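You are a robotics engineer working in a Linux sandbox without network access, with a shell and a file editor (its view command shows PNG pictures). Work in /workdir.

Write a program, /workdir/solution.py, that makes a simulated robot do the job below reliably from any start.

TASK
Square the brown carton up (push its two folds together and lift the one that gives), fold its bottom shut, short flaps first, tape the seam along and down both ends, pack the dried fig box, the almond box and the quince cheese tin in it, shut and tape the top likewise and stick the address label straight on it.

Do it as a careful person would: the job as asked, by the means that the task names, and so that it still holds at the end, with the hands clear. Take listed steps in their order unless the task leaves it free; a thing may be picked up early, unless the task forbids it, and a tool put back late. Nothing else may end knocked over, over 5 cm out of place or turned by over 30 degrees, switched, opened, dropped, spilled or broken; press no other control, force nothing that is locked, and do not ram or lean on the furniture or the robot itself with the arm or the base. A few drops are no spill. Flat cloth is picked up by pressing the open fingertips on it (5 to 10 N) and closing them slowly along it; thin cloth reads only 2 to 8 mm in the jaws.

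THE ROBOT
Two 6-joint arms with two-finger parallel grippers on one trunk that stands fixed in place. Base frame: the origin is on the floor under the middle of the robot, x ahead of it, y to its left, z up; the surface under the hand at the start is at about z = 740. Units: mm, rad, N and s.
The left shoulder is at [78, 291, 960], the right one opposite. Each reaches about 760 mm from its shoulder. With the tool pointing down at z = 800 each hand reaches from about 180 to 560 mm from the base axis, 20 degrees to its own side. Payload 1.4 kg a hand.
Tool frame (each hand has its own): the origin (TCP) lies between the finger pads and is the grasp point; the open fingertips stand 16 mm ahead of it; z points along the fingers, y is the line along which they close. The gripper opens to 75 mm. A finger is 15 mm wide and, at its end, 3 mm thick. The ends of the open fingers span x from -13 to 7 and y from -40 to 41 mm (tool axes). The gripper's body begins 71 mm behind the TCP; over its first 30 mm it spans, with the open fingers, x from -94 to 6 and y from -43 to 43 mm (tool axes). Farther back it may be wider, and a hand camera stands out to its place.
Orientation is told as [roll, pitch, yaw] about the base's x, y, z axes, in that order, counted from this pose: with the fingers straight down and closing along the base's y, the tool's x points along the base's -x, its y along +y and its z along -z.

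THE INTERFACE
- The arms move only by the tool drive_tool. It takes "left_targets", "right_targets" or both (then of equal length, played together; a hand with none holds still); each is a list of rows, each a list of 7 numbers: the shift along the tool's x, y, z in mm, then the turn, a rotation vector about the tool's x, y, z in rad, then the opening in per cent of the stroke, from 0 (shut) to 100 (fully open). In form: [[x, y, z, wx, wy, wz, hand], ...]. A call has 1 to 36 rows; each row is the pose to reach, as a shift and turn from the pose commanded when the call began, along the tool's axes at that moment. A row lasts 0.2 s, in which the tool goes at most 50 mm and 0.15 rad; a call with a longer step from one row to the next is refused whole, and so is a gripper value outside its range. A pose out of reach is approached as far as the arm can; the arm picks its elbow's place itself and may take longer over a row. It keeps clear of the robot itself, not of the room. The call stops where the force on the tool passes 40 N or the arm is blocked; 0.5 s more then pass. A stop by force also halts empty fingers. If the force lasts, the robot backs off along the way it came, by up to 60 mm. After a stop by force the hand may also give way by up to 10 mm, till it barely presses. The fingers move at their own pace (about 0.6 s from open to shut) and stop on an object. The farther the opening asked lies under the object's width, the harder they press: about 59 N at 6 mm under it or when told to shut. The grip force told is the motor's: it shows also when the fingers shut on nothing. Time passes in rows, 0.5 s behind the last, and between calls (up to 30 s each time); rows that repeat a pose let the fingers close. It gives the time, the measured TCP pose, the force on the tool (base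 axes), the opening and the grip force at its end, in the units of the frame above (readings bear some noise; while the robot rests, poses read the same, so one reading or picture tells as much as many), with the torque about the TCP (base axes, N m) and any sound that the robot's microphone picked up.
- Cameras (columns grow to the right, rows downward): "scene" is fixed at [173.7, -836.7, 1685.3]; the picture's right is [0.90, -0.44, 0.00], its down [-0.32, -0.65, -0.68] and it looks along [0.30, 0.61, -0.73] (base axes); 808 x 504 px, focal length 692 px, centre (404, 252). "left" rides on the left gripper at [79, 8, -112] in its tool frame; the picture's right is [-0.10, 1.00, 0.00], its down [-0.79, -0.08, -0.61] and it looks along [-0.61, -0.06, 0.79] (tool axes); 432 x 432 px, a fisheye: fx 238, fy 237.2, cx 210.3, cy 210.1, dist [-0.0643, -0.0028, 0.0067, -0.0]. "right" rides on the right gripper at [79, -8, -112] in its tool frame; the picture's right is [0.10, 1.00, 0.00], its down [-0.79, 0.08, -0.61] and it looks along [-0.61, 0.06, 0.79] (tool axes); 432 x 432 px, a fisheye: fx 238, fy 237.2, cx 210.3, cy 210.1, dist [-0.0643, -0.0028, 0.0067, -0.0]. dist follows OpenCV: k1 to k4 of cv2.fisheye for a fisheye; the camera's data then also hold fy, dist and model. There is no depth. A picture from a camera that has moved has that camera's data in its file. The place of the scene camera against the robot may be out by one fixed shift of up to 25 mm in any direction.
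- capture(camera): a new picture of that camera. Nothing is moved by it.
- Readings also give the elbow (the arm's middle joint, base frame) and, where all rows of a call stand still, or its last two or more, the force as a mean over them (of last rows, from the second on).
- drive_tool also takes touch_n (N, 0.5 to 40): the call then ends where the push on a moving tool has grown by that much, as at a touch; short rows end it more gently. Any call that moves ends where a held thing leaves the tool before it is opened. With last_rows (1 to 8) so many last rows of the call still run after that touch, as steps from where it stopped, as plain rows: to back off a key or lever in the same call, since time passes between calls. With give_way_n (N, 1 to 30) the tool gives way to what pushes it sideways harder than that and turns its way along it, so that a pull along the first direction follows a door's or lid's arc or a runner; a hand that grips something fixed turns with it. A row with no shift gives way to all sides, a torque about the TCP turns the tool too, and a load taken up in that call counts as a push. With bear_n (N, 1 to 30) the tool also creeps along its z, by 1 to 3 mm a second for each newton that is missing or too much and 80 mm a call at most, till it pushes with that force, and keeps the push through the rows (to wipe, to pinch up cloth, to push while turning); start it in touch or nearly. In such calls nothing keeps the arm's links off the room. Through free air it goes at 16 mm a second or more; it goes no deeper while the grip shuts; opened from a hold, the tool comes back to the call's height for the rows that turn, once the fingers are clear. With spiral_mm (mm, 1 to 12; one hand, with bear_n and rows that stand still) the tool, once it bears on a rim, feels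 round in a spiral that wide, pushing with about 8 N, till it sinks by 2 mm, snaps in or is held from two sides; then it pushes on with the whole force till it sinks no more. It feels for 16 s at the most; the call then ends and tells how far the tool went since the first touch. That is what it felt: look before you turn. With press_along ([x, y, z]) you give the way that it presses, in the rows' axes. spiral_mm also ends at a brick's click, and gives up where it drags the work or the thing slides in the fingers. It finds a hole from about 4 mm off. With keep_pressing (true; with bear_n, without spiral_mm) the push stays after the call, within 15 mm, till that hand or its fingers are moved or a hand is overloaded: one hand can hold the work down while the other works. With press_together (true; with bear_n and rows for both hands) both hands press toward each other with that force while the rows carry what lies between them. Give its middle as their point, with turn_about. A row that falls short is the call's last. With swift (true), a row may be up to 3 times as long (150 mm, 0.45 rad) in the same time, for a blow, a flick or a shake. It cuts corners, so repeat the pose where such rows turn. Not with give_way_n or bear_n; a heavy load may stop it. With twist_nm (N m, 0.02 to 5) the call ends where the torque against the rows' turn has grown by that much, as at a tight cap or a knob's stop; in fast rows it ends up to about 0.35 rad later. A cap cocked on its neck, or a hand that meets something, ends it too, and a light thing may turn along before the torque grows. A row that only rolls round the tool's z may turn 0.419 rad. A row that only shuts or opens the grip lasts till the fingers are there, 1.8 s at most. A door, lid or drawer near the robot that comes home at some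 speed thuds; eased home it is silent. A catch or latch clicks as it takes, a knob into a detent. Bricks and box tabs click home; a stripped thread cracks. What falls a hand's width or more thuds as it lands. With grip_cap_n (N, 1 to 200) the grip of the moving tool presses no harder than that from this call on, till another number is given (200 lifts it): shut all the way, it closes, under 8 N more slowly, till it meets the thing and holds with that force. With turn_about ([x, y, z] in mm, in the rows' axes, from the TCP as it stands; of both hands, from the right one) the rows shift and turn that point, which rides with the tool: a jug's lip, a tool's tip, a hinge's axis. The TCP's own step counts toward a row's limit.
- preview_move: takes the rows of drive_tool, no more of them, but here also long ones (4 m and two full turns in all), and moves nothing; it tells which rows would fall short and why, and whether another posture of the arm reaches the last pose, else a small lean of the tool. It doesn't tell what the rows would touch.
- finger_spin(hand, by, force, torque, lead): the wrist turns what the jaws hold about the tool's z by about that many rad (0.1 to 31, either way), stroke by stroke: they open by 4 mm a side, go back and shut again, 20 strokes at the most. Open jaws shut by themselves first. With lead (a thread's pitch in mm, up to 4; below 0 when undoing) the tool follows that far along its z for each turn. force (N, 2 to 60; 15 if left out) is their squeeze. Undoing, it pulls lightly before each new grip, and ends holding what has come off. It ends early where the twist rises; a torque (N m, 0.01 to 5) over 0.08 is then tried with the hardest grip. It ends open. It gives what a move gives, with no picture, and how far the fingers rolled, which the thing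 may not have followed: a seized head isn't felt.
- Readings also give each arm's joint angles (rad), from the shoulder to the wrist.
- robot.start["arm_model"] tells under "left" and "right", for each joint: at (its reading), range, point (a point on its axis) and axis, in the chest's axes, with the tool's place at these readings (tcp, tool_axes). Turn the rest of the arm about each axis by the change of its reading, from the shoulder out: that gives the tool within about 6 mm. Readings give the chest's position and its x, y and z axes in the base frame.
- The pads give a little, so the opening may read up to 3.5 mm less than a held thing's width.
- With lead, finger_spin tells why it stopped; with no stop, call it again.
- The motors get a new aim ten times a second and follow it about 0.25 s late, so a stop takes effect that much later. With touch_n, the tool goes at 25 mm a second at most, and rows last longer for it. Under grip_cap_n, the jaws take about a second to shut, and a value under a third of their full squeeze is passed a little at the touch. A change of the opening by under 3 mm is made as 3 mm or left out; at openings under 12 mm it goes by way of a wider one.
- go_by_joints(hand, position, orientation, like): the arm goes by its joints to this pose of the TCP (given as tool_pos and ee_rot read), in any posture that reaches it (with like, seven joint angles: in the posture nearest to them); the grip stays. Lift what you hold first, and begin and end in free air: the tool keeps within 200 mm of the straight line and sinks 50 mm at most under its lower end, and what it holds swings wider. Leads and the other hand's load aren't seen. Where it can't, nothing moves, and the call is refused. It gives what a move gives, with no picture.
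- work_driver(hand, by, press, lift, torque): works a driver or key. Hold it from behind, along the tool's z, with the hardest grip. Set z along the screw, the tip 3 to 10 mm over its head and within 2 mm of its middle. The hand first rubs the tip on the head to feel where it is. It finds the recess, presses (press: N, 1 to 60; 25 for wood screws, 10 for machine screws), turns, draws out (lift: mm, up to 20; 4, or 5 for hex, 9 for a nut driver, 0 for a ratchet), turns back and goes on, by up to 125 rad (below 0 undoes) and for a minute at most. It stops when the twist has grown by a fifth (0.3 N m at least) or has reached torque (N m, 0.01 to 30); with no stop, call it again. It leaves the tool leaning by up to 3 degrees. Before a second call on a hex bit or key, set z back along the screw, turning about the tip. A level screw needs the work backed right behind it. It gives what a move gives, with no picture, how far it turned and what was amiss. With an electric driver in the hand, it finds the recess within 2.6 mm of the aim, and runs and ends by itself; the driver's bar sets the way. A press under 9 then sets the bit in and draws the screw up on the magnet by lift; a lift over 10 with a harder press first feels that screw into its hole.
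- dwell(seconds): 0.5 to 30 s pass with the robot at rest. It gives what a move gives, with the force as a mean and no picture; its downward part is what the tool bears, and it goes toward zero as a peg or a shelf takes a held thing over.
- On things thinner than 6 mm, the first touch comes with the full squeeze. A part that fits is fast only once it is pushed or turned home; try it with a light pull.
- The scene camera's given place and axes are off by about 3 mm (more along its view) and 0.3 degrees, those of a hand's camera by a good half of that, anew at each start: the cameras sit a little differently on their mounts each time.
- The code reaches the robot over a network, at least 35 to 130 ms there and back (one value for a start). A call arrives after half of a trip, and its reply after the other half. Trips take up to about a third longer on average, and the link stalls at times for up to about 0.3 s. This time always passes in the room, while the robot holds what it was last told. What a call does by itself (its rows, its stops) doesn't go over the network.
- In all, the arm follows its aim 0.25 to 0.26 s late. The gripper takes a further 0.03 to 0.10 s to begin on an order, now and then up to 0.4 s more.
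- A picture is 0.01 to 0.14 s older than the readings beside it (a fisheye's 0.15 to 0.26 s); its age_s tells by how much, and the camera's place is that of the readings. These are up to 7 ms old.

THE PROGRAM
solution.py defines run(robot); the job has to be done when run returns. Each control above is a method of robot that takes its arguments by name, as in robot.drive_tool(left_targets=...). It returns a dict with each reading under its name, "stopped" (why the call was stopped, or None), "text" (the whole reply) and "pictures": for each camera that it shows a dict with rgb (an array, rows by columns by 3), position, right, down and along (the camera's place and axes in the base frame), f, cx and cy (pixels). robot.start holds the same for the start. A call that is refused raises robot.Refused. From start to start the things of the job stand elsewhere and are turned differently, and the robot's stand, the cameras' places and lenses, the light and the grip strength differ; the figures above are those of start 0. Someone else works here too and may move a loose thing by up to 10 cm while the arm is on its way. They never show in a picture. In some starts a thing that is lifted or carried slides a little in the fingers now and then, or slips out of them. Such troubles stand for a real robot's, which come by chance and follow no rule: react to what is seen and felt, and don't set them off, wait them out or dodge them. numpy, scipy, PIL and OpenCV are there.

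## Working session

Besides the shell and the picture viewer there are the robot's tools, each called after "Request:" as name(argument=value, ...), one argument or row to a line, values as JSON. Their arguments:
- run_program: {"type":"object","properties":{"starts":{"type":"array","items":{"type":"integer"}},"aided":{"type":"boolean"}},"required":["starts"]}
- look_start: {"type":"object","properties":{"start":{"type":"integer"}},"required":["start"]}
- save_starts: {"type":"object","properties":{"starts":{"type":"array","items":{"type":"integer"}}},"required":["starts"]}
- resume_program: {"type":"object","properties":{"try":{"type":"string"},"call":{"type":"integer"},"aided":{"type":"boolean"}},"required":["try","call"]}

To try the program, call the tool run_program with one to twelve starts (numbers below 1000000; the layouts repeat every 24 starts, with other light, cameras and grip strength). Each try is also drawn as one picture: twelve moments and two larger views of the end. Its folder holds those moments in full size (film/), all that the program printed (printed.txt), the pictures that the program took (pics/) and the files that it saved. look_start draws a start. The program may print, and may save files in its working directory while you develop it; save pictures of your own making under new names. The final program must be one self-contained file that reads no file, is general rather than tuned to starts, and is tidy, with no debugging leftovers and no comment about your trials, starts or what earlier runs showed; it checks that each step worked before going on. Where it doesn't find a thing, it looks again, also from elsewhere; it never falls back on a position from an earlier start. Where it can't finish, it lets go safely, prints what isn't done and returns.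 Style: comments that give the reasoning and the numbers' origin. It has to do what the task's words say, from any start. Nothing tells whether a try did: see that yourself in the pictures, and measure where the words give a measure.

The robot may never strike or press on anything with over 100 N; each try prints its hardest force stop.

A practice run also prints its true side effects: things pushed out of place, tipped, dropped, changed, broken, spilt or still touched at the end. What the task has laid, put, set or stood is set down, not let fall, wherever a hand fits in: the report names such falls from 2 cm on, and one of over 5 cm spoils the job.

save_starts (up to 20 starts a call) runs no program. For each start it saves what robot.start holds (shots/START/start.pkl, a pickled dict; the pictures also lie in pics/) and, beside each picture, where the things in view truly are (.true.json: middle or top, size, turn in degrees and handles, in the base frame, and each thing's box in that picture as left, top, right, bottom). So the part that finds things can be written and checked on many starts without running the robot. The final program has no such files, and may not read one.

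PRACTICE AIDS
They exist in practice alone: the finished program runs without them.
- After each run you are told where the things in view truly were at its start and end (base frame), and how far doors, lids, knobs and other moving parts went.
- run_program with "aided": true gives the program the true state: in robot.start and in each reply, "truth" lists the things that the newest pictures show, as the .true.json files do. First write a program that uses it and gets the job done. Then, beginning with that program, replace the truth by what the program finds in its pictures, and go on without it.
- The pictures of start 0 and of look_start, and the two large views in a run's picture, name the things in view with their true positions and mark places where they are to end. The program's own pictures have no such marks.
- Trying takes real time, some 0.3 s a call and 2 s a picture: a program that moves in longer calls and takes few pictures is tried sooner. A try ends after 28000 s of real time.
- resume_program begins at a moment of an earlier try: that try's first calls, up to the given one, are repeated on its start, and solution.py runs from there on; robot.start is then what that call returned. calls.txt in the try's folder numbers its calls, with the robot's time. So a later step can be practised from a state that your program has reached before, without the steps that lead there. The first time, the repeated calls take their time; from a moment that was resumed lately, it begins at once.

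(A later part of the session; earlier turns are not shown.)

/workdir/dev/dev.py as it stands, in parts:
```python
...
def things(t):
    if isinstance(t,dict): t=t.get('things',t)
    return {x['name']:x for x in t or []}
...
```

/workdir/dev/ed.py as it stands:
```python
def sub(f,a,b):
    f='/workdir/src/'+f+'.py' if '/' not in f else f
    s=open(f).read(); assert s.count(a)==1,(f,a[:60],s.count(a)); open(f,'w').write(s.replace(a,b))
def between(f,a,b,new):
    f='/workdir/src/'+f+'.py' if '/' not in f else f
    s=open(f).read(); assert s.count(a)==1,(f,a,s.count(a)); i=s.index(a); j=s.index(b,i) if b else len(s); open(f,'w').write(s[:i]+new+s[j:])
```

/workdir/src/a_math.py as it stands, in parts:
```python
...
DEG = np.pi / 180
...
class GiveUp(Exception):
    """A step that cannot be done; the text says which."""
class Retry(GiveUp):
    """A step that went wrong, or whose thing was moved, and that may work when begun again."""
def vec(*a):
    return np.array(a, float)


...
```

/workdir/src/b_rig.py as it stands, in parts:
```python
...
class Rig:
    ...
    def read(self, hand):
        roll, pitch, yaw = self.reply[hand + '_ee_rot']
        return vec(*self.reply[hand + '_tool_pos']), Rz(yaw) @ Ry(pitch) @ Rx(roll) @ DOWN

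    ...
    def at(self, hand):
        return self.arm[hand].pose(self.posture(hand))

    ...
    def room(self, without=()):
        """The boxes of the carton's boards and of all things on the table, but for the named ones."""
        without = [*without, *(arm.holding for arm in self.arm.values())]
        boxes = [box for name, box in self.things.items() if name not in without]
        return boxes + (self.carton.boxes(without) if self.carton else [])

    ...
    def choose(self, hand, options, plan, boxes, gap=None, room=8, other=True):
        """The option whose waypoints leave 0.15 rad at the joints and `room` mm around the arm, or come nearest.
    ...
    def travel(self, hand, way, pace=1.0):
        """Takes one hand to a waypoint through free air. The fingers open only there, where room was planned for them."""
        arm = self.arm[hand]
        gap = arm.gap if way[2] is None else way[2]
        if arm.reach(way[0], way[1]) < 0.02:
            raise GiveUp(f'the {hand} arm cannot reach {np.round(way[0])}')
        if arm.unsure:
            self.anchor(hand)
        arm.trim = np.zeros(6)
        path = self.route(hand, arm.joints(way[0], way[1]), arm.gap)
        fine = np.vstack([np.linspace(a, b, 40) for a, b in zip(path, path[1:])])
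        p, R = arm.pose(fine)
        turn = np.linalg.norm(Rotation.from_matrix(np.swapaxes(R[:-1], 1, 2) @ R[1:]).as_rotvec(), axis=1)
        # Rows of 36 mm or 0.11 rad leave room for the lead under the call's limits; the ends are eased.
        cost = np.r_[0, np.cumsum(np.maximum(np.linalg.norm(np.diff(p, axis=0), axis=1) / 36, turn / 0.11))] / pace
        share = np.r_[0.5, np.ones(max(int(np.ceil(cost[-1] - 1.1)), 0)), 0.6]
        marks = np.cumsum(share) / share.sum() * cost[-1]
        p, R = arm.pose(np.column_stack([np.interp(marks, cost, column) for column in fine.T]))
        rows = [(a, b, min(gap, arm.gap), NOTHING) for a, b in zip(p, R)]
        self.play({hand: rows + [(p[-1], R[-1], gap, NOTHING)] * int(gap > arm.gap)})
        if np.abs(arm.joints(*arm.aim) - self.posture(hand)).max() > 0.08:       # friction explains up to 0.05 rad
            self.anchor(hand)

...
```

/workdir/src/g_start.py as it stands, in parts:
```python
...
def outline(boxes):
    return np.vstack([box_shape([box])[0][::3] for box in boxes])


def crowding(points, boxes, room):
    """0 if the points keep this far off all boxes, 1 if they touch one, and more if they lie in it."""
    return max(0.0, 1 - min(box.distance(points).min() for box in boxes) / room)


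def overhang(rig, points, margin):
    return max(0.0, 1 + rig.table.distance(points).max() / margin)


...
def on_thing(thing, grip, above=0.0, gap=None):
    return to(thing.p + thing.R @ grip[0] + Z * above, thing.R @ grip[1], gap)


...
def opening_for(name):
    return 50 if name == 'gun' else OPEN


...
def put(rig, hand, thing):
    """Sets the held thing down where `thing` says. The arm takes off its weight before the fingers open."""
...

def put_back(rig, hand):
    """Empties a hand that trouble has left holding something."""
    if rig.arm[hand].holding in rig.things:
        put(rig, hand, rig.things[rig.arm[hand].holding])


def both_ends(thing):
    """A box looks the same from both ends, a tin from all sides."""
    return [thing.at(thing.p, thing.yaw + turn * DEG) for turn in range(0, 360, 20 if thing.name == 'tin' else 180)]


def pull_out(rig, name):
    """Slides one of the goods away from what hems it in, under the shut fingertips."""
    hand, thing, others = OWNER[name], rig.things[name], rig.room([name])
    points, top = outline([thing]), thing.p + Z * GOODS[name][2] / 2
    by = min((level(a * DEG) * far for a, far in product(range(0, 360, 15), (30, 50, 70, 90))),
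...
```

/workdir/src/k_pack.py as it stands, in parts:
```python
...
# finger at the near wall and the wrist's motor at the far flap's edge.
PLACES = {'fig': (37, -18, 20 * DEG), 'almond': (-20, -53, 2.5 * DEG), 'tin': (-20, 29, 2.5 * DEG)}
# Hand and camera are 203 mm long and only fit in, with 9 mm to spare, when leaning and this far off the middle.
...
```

View /workdir/v/s.png

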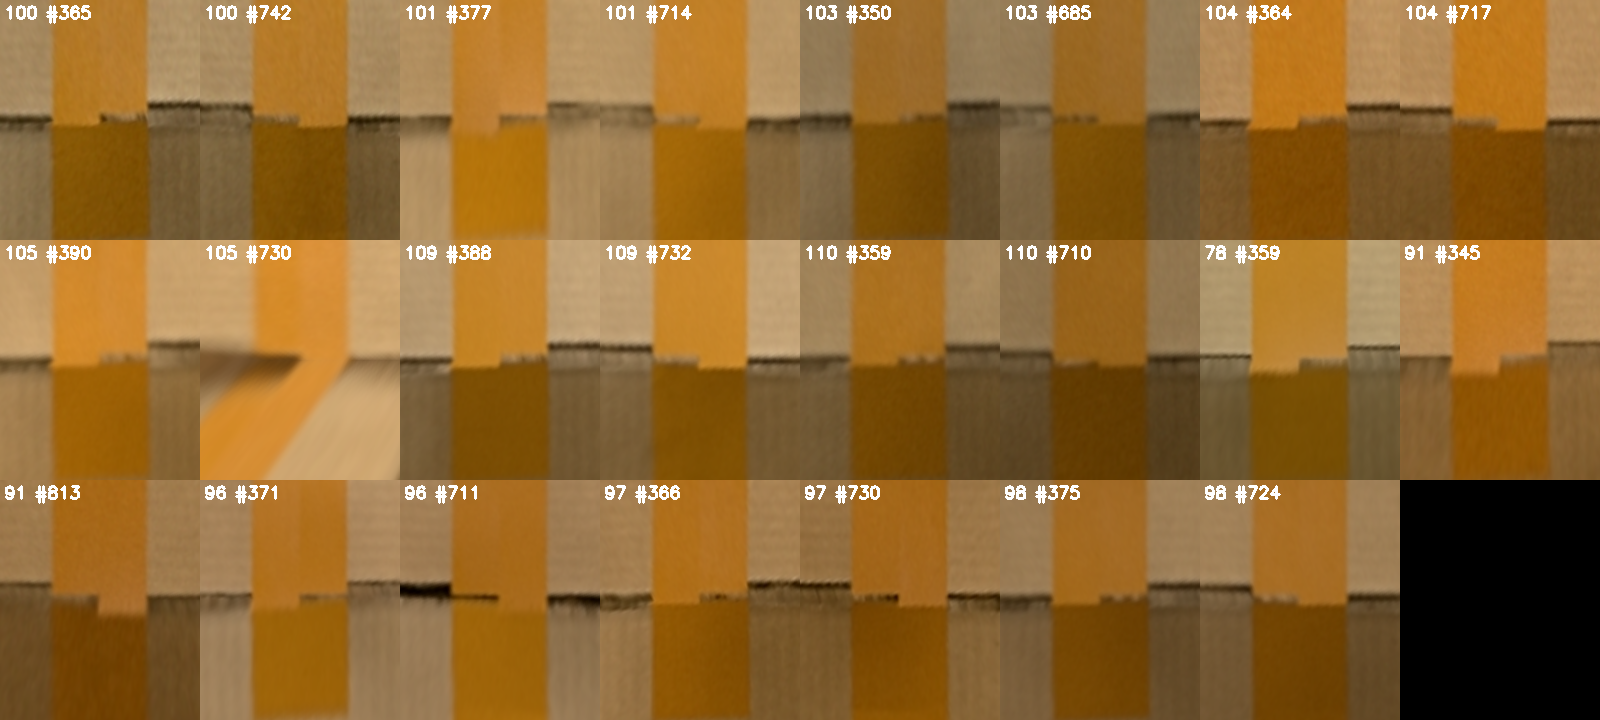

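```bash
cd /workdir && cp -r src old/src_088 && cat > /tmp/e.py <<'E'
exec(open('dev/ed.py').read())
between('g_start.py','def put_back(rig, hand):','def both_ends(thing):','''def put_back(rig, hand):
    """Empties a hand that trouble has left holding something: where it was taken, or as near as the grip now allows."""
    arm, others, options = rig.arm[hand], rig.room(), []
    if arm.holding not in rig.things:
        return
    was = rig.things[arm.holding]
    for x, y, turn in product((0, -40, 40, -80, 80), (0, -40, 40, -80, 80), range(-180, 180, 20)):
        thing = was.at(was.p + vec(x, y, 0), was.yaw + turn * DEG)
        cost = crowding(outline([thing]), others, 10) + overhang(rig, thing.p[None], 60)
        options.append((cost + np.hypot(x, y) / 100 + abs(turn) / 150, thing))
    plan = lambda thing: [on_thing(thing, arm.grip, height) for height in (70, 15)]
    put(rig, hand, *rig.choose(hand, options, plan, others, opening_for(was.name), room=3, other=False)[1])


''')
sub('b_rig.py',"raise GiveUp(f'the {hand} arm cannot reach","raise Retry(f'the {hand} arm cannot reach")
sub('k_pack.py',"'fig': (37, -18, 20 * DEG)","'fig': (37, -5, 20 * DEG)")
E
cat dev/ed.py; python3 /tmp/e.py; sed -n '/^def put_back/,/^def both_ends/p' src/g_start.py | head -20; sed -n '/^def sliding_way/,$p' src/g_start.py | tail -n +20
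```

```text
def sub(f,a,b):
    f='/workdir/src/'+f+'.py' if '/' not in f else f
    s=open(f).read(); assert s.count(a)==1,(f,a[:60],s.count(a)); open(f,'w').write(s.replace(a,b))
def between(f,a,b,new):
    f='/workdir/src/'+f+'.py' if '/' not in f else f
    s=open(f).read(); assert s.count(a)==1,(f,a,s.count(a)); i=s.index(a); j=s.index(b,i) if b else len(s); open(f,'w').write(s[:i]+new+s[j:])
def put_back(rig, hand):
    """Empties a hand that trouble has left holding something."""
    if rig.arm[hand].holding in rig.things:
        put(rig, hand, rig.things[rig.arm[hand].holding])


def both_ends(thing):

@persistent
def drag(rig, place):
    """Slides the flat or shut carton with one open hand on it: the tips grip three times as well as the table does."""
    def ways(spot, roll, lean, *stages):
        R = Rz(roll) @ DOWN @ Ry(-lean)
        return [tip_at(p + Rz(yaw) @ spot + Z * height, Rz(yaw) @ R, TIP, OPEN, push) for (p, yaw), height, push in stages]

    flat = rig.carton.skew < 30 * DEG
    spots = ([vec(x, y, BOARD + SHORT / 2 * np.sin(FLAT)) for x, y in product((0, -45, 45), (-25, -75))] if flat else
             [vec(0, y, LID) for y in (-25, 25)])
    # The carton stays some 4 degrees behind the hand's turn.
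    beyond = lambda: (place[0], place[1] + np.clip(wrap(place[1] - rig.carton.yaw), -4 * DEG, 4 * DEG))
    path = sliding_way(rig, beyond())
    options = [(norm(spot[:2] - (0, -25)) / 400 + lean / 100, spot, roll * DEG, lean * DEG)
               for spot, roll, lean in product(spots, range(-180, 180, 30), (0, 12, 24))]
    plan = lambda *o: ways(*o, (path[0], 60, None), (path[-1], 60, None), *[(pose, 0, -10 * Z) for pose in path[::2]])
    plans = {h: rig.choose(h, options, plan, list(rig.things.values()), OPEN, other=False) for h in HANDS}
    hand = 'right' if plans['right'][0] > plans['left'][0] - 0.2 else 'left'
    how = plans[hand][1]
    put_back(rig, hand)
    rig.rest(OTHER[hand])
    rig.come(hand, *ways(*how, (path[0], 60, None)))
    confirm(rig, hand)
    path = sliding_way(rig, beyond())
    rig.move(hand, *ways(*how, (path[0], 10, None)), speed=15)
    rig.move(hand, *ways(*how, (path[0], 0, None), (path[0], -1, -10 * Z)), speed=4)
    # The table's friction, 0.27 of the 13 N on it, is pushed for in advance: the soft wrist would trail by 15 mm.
    drags = [(b, -1, -10 * Z + 3 * (b[0] - a[0]) / max(norm(b[0] - a[0]), 8)) for a, b in zip(path, path[1:])]
    rig.move(hand, *ways(*how, *drags), speed=8, turn=0.05, hold=1)
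    rig.carton = rig.carton.moved(*place)
    rig.move(hand, *ways(*how, (path[-1], 0, NOTHING), (path[-1], 60, None)), speed=15, hold=1)
    look(rig, hand)


def stands_at(c, place, within):
    """Whether the carton is within so many mm of the place, and a quarter as many degrees."""
    return norm(c.p[:2] - place[0]) < within and abs(wrap(c.yaw - place[1])) < within * 0.25 * DEG


def slide(rig, place, within):
    for _ in range(6):
        if not stands_at(rig.carton, place, within):
            drag(rig, place)


@persistent
def square(rig, place):
    """Opens the flat carton. Its creases are too stiff for a push between the folds alone, so the left hand pins the
    lower layer while the right one lifts the fold that gives and pushes it toward the other.

    The walls spring back by 55 degrees, so they are taken to their stop at 135.
    """
    def frame():
        """Origin on the lower wall's inner face, at the fold that stays; x away, y left, z up."""
        c = rig.carton
        A = c.R @ Ry(SQUARE)
        return c.wall('near')[0] + A @ vec(0, LONG / 2, BOARD / 2), A

    # The long flap below stands out 3.5 mm beyond the short one on it. The shut tips' far corner goes onto that lip.
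    corner, heel = vec(-3, 2.5, 16), vec(-3, -14.5, 16)

    def pin(ahead, height, lean, push=None):
        p, A = frame()
        R = A @ axes(vec(np.sin(lean), 0, -np.cos(lean)), Y)
        return tip_at(p + A @ vec(ahead - RIM, -120, height), R, corner, 0, None if push is None else A @ push)

    def fold(angle, radius, out, push, lean, swing):
        """The fingers, 25 mm apart, take the fold between them and swing so that the camera passes the left hand."""
        (p, A), late = frame(), np.clip(angle / (60 * DEG) - 1, 0, 1)
        R = A @ Rz(20 * DEG * late + swing) @ Rx(lean) @ Rz(-25 * DEG * late) @ DOWN
        outward = vec(0, -np.cos(angle), np.sin(angle))
        return tip_at(p + A @ (vec(-110, -LONG, -out) + radius * outward), R, heel, 25, -push * A @ outward)

    if rig.carton.skew < 30 * DEG:
        slide(rig, place, 18)
    # While the fold lies low it would slip off the slanting finger, but for the push toward the other fold.
    first = rig.carton.skew - FLAT
    arc = [(a, 141 if a < 100 * DEG else 136, 3.5, np.interp(a / DEG, [20, 55], [3.5, 0]))
           for a in np.arange(first + 5 * DEG, 137 * DEG, 5 * DEG)]
    things = list(rig.things.values())
    rig.arm['left'].spot, rig.arm['right'].spot = corner, heel
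    lean, = rig.choose('left', [(abs(a - 40) / 50, a * DEG) for a in (30, 35, 40, 45)],
                       lambda a: [pin(-8, 50, a), pin(-8, 12, a, -14 * Z)], things, 0, room=5, other=False)[1]
    options = [(abs(a - 35) / 50 + abs(b) / 60, a * DEG, b * DEG) for a, b in product((25, 35, 45), range(-20, 21, 10))]
    how = rig.choose('right', options, lambda *o: [fold(first, 162, -8, 0, *o)] + [fold(*a, *o) for a in arc[2::4]],
                     things, 25, other=[pin(4, 0, lean, -14 * Z)])[1]
    rig.come('right', fold(first, 162, -70, 0, *how))
    confirm(rig, 'right')
    rig.move('right', fold(first, 162, -8, 0, *how), speed=12)
    seen = rig.carton
    rig.come('left', pin(-8, 40, lean))
    confirm(rig, 'left')
    # The tips come in level with the upper layer's edge and go 3 mm too far: they or the carton give way. They meet it
    # from 4 to 12 mm above the height at which they feel the table.
    rig.move('left', pin(-8, 5, lean), speed=8)
    rig.move('left', pin(-8, -1, lean), pin(-8, -1, lean, -7 * Z), speed=3, hold=1)
    table = rig.miss('left')[2] - 1
    table = table if abs(table) < 10 else -2       # past the table's edge, they go by the picture
    rig.move('left', pin(-8, table, lean, NOTHING), pin(-16, table + 8, lean), pin(-5, table + 8, lean), speed=4, hold=1)
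    rig.settle('left')
    rig.move('left', pin(6.5, table + 8, lean), speed=3, hold=1)
    rig.move('left', pin(5, table + 2, lean), pin(4, table + 1, lean, vec(2, 0, -14)), speed=2, hold=1)
    if rig.miss('left')[2] > 4.5:
        raise Retry('the left hand pins both layers of the carton')
    rig.carton = seen
    rig.move('right', fold(first, 158, 5.5, 0, *how), fold(first, 143, 5.5, 0, *how), fold(first, 141, 5, 3.5, *how), speed=3, hold=1)
    if rig.miss('right')[1] > 7:
        raise Retry('the carton slides from under the left hand')
    rig.move('right', *[fold(*a, *how) for a in arc[:7]], speed=4)
    rig.move('right', *[fold(*a, *how) for a in arc[6:]], speed=8, hold=2)
    rig.wait(30)              # a crease that is held bent springs back less
    rig.move('right', *[fold(a * DEG, 136, 3.5, 0, *how) for a in range(130, 80, -5)], speed=10)
    A = frame()[1]
    rig.shift('right', A @ vec(0, -15, 50), speed=12)
    rig.carton = seen.raised(80 * DEG)
    rig.move('left', to(push=NOTHING), to(rig.arm['left'].aim[0] + A @ vec(-8, 0, 55)), speed=12, hold=1)
    for hand in HANDS:
        rig.arm[hand].spot = TIP
    if look(rig, 'right').skew < 62 * DEG:
        raise Retry('the carton does not stay square')


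@persistent
def stand_up(rig, xy, yaw):
    """Lifts the lying carton by its upper long flap and stands it on its other end. The flap hardly bends."""
    goal = standing(xy, yaw, False).but(skew=rig.carton.skew)

    def ways(side, tilt, lean, off):
        # A level hand is too near the shoulder, so it comes slanting down and the carton tips up into the grip.
        c = rig.carton
        start, end = (flap_hold(k, 'far', side, -3 * DEG, lean, off) for k in (c, goal))
        R0 = flap_hold(c, 'far', side, -tilt, lean, off)[1]
        corners = (np.vstack([box.corners() for box in c.boxes()]) - start[0]) @ start[1]
        path = [to(start[0] + c.R[:, 2] * 48, R0, 50), to(start[0], R0), to(start[0] + 8 * Z, R0), to(start[0] + 58 * Z, R0)]
        for t in np.linspace(0, 1, 9)[1:]:
            p, R = start[0] + (end[0] - start[0]) * t, R0 @ rot(rotvec(R0.T @ end[1]) * t)
            path.append(to(vec(*p[:2], TABLE + 28 - (corners @ R[2]).min()), R))
        return path + [end, flap_hold(goal, 'far', side, 0, lean, off)]

    options = lambda hand: [(abs(tilt - 22) / 60 + abs(lean - 52) / 100 + abs(off - 40) / 300, SIDE[hand], tilt * DEG, lean * DEG, off)
                            for tilt, lean, off in product((20, 25, 30, 35), range(40, 77, 6), (10, 40, 70))]
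    plans = {h: rig.choose(h, options(h), ways, list(rig.things.values()), 50, other=False) for h in HANDS}
    hand = max(HANDS, key=lambda h: plans[h][0])
    how = plans[hand][1]
    rig.arm[hand].spot = NOTHING
    rig.rest(OTHER[hand])
    rig.come(hand, ways(*how)[0])
    confirm(rig, hand)
    path = ways(*how)
    rig.move(hand, path[1], speed=10)
    grip_flap(rig, hand, to(path[2][0], gap=0))
    rig.move(hand, *path[3:-2], speed=12, turn=0.08, hold=1)
    rig.carton = goal
    rig.move(hand, *path[-2:], speed=5, turn=0.06, hold=1)
    leave_flap(rig, hand)
    look(rig, hand)


def open_carton(rig):
    """Clears the middle of the table, brings the flat carton there, squares it up and stands it bottom up."""
    park_gun(rig)
    place = flat_place(rig)
    swept = [Box(p, Rz(yaw), (2 * RIM + 30, LONG + SHORT + 30, 200)) for p, yaw in sliding_way(rig, place)]
    fold = Box(vec(*place[0] - (110, 185), TABLE), np.eye(3), (120, 90, 200))       # where the right hand comes down
    for name in sorted(GOODS, key=lambda name: -rig.things['label'].distance(rig.things[name].p)):
        set_aside(rig, name, swept + [WORK_ZONE, fold])
    square(rig, place)
    stand_up(rig, *BOTTOM)Traceback (most recent call last):
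  File "/tmp/e.py", line 2, in <module>
    between('g_start.py','def put_back(rig, hand):','def both_ends(thing):','''def put_back(rig, hand):
    ~~~~~~~^^^^^^^^^^^^^^^^^^^^^^^^^^^^^^^^^^^^^^^^^^^^^^^^^^^^^^^^^^^^^^^^^^^^^^^^^^^^^^^^^^^^^^^^^^^^
        """Empties a hand that trouble has left holding something: where it was taken, or as near as the grip now allows."""
        ^^^^^^^^^^^^^^^^^^^^^^^^^^^^^^^^^^^^^^^^^^^^^^^^^^^^^^^^^^^^^^^^^^^^^^^^^^^^^^^^^^^^^^^^^^^^^^^^^^^^^^^^^^^^^^^^^^^^
    ...<11 lines>...
    
    
    ''')
    ^^^^
  File "<string>", line 6, in between
FileNotFoundError: [Errno 2] No such file or directory: '/workdir/src/g_start.py.py'
```

```bash
cd /workdir && cat src/a_math.py src/c_model.py
```

```text
import re
from contextlib import suppress
from copy import copy
from functools import wraps
from itertools import product

import cv2
import numpy as np
from scipy import ndimage
from scipy.optimize import least_squares
from scipy.spatial.transform import Rotation

# ---------------------------------------------------------------- geometry (mm, rad, N; base frame)

X, Y, Z = np.eye(3)
NOTHING = np.zeros(3)
DEG = np.pi / 180
TABLE = 740.0
DOWN = np.diag([-1.0, 1.0, -1.0])       # tool axes with the fingers straight down
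HANDS = ('left', 'right')
SIDE = {'left': 1, 'right': -1}
OTHER = {'left': 'right', 'right': 'left'}


class GiveUp(Exception):
    """A step that cannot be done; the text says which."""


class Retry(GiveUp):
    """A step that went wrong, or whose thing was moved, and that may work when begun again."""


def vec(*a):
    return np.array(a, float)


def norm(v):
    return float(np.linalg.norm(v))


def unit(v):
    return np.asarray(v, float) / np.linalg.norm(v)


def wrap(a, period=2 * np.pi):
    return (a + period / 2) % period - period / 2


def rot(v):
    return cv2.Rodrigues(np.asarray(v, float).reshape(3))[0]


def rotvec(R):
    return Rotation.from_matrix(R).as_rotvec()


def about(axis, angle):
    """Turn about base axis 0, 1 or 2; an array of angles gives an array of matrices."""
    angle = np.asarray(angle, float)
    R = np.zeros(angle.shape + (3, 3))
    i, j = (axis + 1) % 3, (axis + 2) % 3
    R[..., axis, axis] = 1
    R[..., i, i] = R[..., j, j] = np.cos(angle)
    R[..., j, i] = np.sin(angle)
    R[..., i, j] = -np.sin(angle)
    return R


def Rx(a):
    return about(0, a)


def Ry(a):
    return about(1, a)


def Rz(a):
    return about(2, a)


def heading(v):
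    return float(np.arctan2(v[1], v[0]))


def level(a):
    return vec(np.cos(a), np.sin(a), 0)


def axes(z, x):
    """Tool axes with the fingers along z and the camera's side as near to x as can be."""
    z = unit(z)
    x = unit(x - z * np.dot(x, z))
    return np.column_stack([x, np.cross(z, x), z])


# ---------------------------------------------------------------- the arms

# Link lengths and joint ranges, reduced from robot.start["arm_model"]; the right arm mirrors the left.
SHOULDER, UPPER, FORE, FORE_TILT, WRIST = 20.0, 264.0, 252.4, 0.2395, 74.0
WRIST_TO_TCP = vec(44.2, 0, 166)
RANGE = np.array([[-2.583, 3.019], [-1.535, 2.059], [0.035, 3.054], [-1.535, 1.535], [0.035, 3.106], [-2.059, 2.059]])


def mount(hand):
    return vec(60, 300 * SIDE[hand], 960)


def chain(hand, q):
    """TCP, tool axes, and a point on each joint's axis with that axis. Takes one posture or many."""
    s, q = SIDE[hand], np.moveaxis(np.asarray(q, float), -1, 0)
    A = Rz(-s * q[0])
    B = A @ Ry(q[1] + q[2] + q[3])
    C = B @ Rx(-s * (q[4] - np.pi / 2))
    R = C @ Rz(-s * q[5])
    shoulder = mount(hand) + A[..., 0] * SHOULDER
    elbow = shoulder + (A @ Ry(q[1]))[..., 2] * UPPER
    fore = elbow + (A @ Ry(q[1] + q[2] - FORE_TILT))[..., 2] * FORE
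    wrist = fore + B[..., 2] * WRIST
    points = np.stack([0 * wrist + mount(hand), shoulder, elbow, fore, wrist, wrist], -2)
    turns = np.stack([-s * A[..., 2], A[..., 1], A[..., 1], A[..., 1], -s * B[..., 0], -s * C[..., 2]], -2)
    return wrist + R @ WRIST_TO_TCP, R, points, turns


def fk(hand, q):
    return chain(hand, q)[:2]


def ik(hand, p, R):
    """Elbow-up posture for one pose or many, and how far (rad) it keeps from the joints' ends and a straight arm."""
    s = SIDE[hand]
    w = p - R @ WRIST_TO_TCP - mount(hand)
    swing = np.arctan2(w[..., 1], w[..., 0])
    z = np.einsum('...ji,...j->...i', Rz(swing), R[..., 2])
    aside = np.arcsin(np.clip(-z[..., 1], -1, 1))
    pitch = np.arctan2(z[..., 0], z[..., 2])
    pitch = np.where(pitch < -np.pi / 2, pitch + 2 * np.pi, pitch)
    out = np.hypot(w[..., 0], w[..., 1]) - SHOULDER - WRIST * np.sin(pitch)
    up = w[..., 2] - WRIST * np.cos(pitch)
    far = np.hypot(out, up)
    bend = np.arccos(np.clip((far ** 2 - UPPER ** 2 - FORE ** 2) / (2 * UPPER * FORE), -1, 1))
    q2 = np.arctan2(out, up) - np.arctan2(FORE * np.sin(bend), UPPER + FORE * np.cos(bend))
    q3 = bend + FORE_TILT
    M = np.swapaxes(Rz(swing) @ Ry(pitch) @ Rx(aside), -1, -2) @ R
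    q = np.stack([-s * swing, q2, q3, pitch - q2 - q3, np.pi / 2 - s * aside,
                  -s * np.arctan2(M[..., 1, 0], M[..., 0, 0])], -1)
    margin = np.minimum(q - RANGE[:, 0], RANGE[:, 1] - q).min(-1)
    margin = np.minimum(margin, 1.4 - np.abs(aside))        # the wrist is singular at a quarter turn aside
    return q, np.minimum(margin, bend - 0.25 - np.maximum(far - UPPER - FORE, 0) / 100)


def joint_torque(hand, q, force, point):
    """N m at each joint that make the tool push with this force at this point (tool frame)."""
    p, R, points, turns = chain(hand, q)
    return np.einsum('...ij,...j->...i', np.cross(turns, (p + R @ point)[..., None, :] - points), force) / 1000


# ---------------------------------------------------------------- what could collide

def finger_balls():
    """One finger as balls (x, y from its inner face, z, radius): a fin that widens toward the tool's -x."""
    balls = []
    for z, back, r in ((13.5, -10, 2.2), (8, -15, 2.8), (0, -22, 4), (-10, -31, 5.2), (-21, -43, 6.5),
                       (-33, -62, 8.5), (-44, -85, 9), (-58, -96, 12)):
        count = int(np.clip((6 - back) / (2.4 * r), 2, 4))
        balls += [(x, r, z, r) for x in np.linspace(back + r, 6 - r, count)]
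    return np.array(balls)


FINGER = finger_balls()
PALM = np.array([(x, y, -72, 13) for x in (-82, -57, -32, -7) for y in (-30, 0, 30)]      # slide plate
                + [(-44, 0, z, 32) for z in (-105, -130, -160)] + [(-82, 0, -92, 14)]     # motor
                + [(x, 0, -117, 8) for x in (0, 20, 40, 60)] + [(87, 0, -121, 20)])       # camera on its rod


def arm_balls(hand, q, gap, held=None):
    """Centres (..., n, 3) and radii of balls that cover the arm, the shoulder last; held adds balls in the tool frame."""
    p, R, points, turns = chain(hand, q)
    fingers = FINGER + vec(0, gap / 2, 0, 0)
    tool = np.vstack([fingers, fingers * vec(1, -1, 1, 1), PALM] + ([] if held is None else [held]))
    shoulder, elbow, fore, wrist = (points[..., i, :] for i in range(1, 5))
    knee = elbow + np.cross((fore - elbow) / FORE, turns[..., 1, :]) * 55      # the forearm is cranked at the elbow
    motor = -SIDE[hand] * turns[..., 4, :]
    links = ([(wrist - motor * 55, 38), ((fore + wrist) / 2, 36)]
             + [(knee + (fore - knee) * t, 38) for t in (1, 0.85, 0.7, 0.55, 0.4)] + [(knee + (fore - elbow) * 0.21, 56), (elbow, 56)]
             + [(shoulder + (elbow - shoulder) * t, 42) for t in (0.75, 0.5, 0.25, 0)])
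    centres = np.concatenate([p[..., None, :] + np.einsum('...ij,kj->...ki', R, tool[:, :3]),
                              np.stack([c for c, _ in links], -2)], -2)
    return centres, np.r_[tool[:, 3], [r for _, r in links]]


class Box:
    """A block in the room: its middle, its axes as columns, and its full size."""

    def __init__(self, centre, R, size):
        self.centre, self.R, self.half = np.asarray(centre, float), R, np.asarray(size, float) / 2

    def distance(self, points):
        d = np.abs((points - self.centre) @ self.R) - self.half
        return np.linalg.norm(np.maximum(d, 0), axis=-1) + np.minimum(d.max(-1), 0)

    def corners(self):
        signs = np.array([(i, j, k) for i in (-1, 1) for j in (-1, 1) for k in (-1, 1)])
        return self.centre + signs * self.half @ self.R.T


def apart(a, b):
    """For each posture of the balls a, the least gap to any of the balls b."""
    centres, radii = b[0].reshape(-1, 3), np.broadcast_to(b[1], b[0].shape[:-1]).ravel()
    d2 = (a[0] ** 2).sum(-1)[..., None] + (centres ** 2).sum(-1) - 2 * a[0] @ centres.T
    return (np.sqrt(np.maximum(d2, 0)) - radii - a[1][:, None]).min((-1, -2))


# ---------------------------------------------------------------- the carton

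# Measured in the pictures: length and width, the board, the flaps, and their creases' heights from the middle.
LONG, SHORT, BOARD, FLAP = 210.0, 150.0, 3.6, 75.0
CREASE = {'near': 55.5, 'left': 52.0, 'far': 55.5, 'right': 52.0}
WALLS = tuple(CREASE)
UP, LOW = 1, -1               # the two ends
SQUARE, FLAT = np.pi / 2, 2 * DEG
LID = 55.5 + BOARD / 2        # from the middle to the outside of the shut long flaps
RIM = 55.5 + FLAP             # from the middle to the edge of the open long flaps


class Carton:
    """Twelve boards. Its axes are the base's when it stands with its long side to the robot; p is its middle.

    skew is the angle at which the far wall has risen over the near one; flaps count inward from open.
    """

    def __init__(self, p, R, skew=SQUARE, flaps=None, taped=()):
        self.p, self.R, self.skew, self.taped = np.array(p, float), R, skew, taped
        self.flaps = dict(flaps or {(e, w): 0.0 for e in (UP, LOW) for w in WALLS})

    def but(self, **change):
        return Carton(**{**self.__dict__, **change})

    def moved(self, xy, yaw):
        """The same carton elsewhere on the table."""
        return self.but(p=vec(*xy, self.p[2]), R=Rz(yaw - self.yaw) @ self.R)

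    def raised(self, skew):
        """The lying carton at another skew, with the wall on the table staying where it is."""
        return self.but(skew=skew, p=self.p + self.wall('near')[0] - self.but(skew=skew).wall('near')[0])

    @property
    def yaw(self):
        return heading(self.R[:, 1]) - np.pi / 2

    def levelled(self):
        """The same carton resting truly on the table, as it does whatever a picture makes it seem."""
        up = self.R[:, abs(self.R[2]).argmax()]
        c = self.but(R=rot(np.cross(up * np.sign(up[2]), Z)) @ self.R)
        return c.but(p=c.p + Z * (TABLE - min(box.corners()[:, 2].min() for box in c.boxes())))

    def place(self, x, y, z):
        return self.p + self.R @ vec(x, y, z)

    def wall(self, name):
        """Middle, direction along it (leftward or away), outward normal and length of a wall."""
        rise = vec(np.sin(self.skew), -np.cos(self.skew), 0)
        sign = 1 if name in ('far', 'left') else -1
        if name in ('near', 'far'):
            middle, along, out, length = rise * SHORT / 2, Y, X, LONG
        else:
            middle, along, out, length = Y * LONG / 2, rise, np.cross(Z, rise), SHORT
        return self.p + self.R @ (middle + out * BOARD / 2) * sign, self.R @ along, self.R @ out * sign, length

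    def on_flap(self, name, angle, radius, lift=0.0, end=UP):
        """A point at this radius from the crease, `lift` off the flap's outer face, with the flap at this angle."""
        middle, _, out, _ = self.wall(name)
        up, c, s = self.R[:, 2] * end, np.cos(angle), np.sin(angle)
        return middle + up * CREASE[name] + (up * c - out * s) * radius + (out * c + up * s) * (lift + BOARD / 2)

    def panels(self):
        """The boards as boxes: first axis away from the carton's middle, second along the wall."""
        boxes = {}
        for name in WALLS:
            middle, along, out, length = self.wall(name)
            boxes[name] = Box(middle, np.column_stack([self.R[:, 2], along, out]), (2 * CREASE[name], length, BOARD))
            for end in (UP, LOW):
                up, c, s = self.R[:, 2] * end, np.cos(self.flaps[end, name]), np.sin(self.flaps[end, name])
                R = np.column_stack([up * c - out * s, along, out * c + up * s])
                width = FLAP + BOARD * (end in self.taped)       # tape hides the gap between shut flaps
                boxes[end, name] = Box(middle + up * CREASE[name] + R[:, 0] * width / 2, R, (width, length - 6, BOARD))
        return boxes

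    def boxes(self, without=()):
        return [box for name, box in self.panels().items() if name not in without]

    def bent(self, name, angle):
        return self.but(flaps={**self.flaps, (UP, name): angle})

    def sealed(self):
        return self.but(flaps={**self.flaps, **{(UP, wall): SQUARE for wall in WALLS}}, taped=tuple({UP, *self.taped}))

    def sprung(self):
        """Long flaps that were pressed flat come to rest at 53 degrees."""
        return self.bent('near', 53 * DEG).bent('far', 53 * DEG).but(taped=tuple(set(self.taped) - {UP}))


def standing(xy, yaw, shut_below):
    """A square carton with its upper end open, on its shut bottom or on the edges of its open flaps."""
    flaps = {(e, w): SQUARE * (e == LOW and shut_below) for e in (UP, LOW) for w in WALLS}
    return Carton(vec(*xy, TABLE + (LID if shut_below else RIM)), Rz(yaw), SQUARE, flaps, (LOW,) * shut_below)
```

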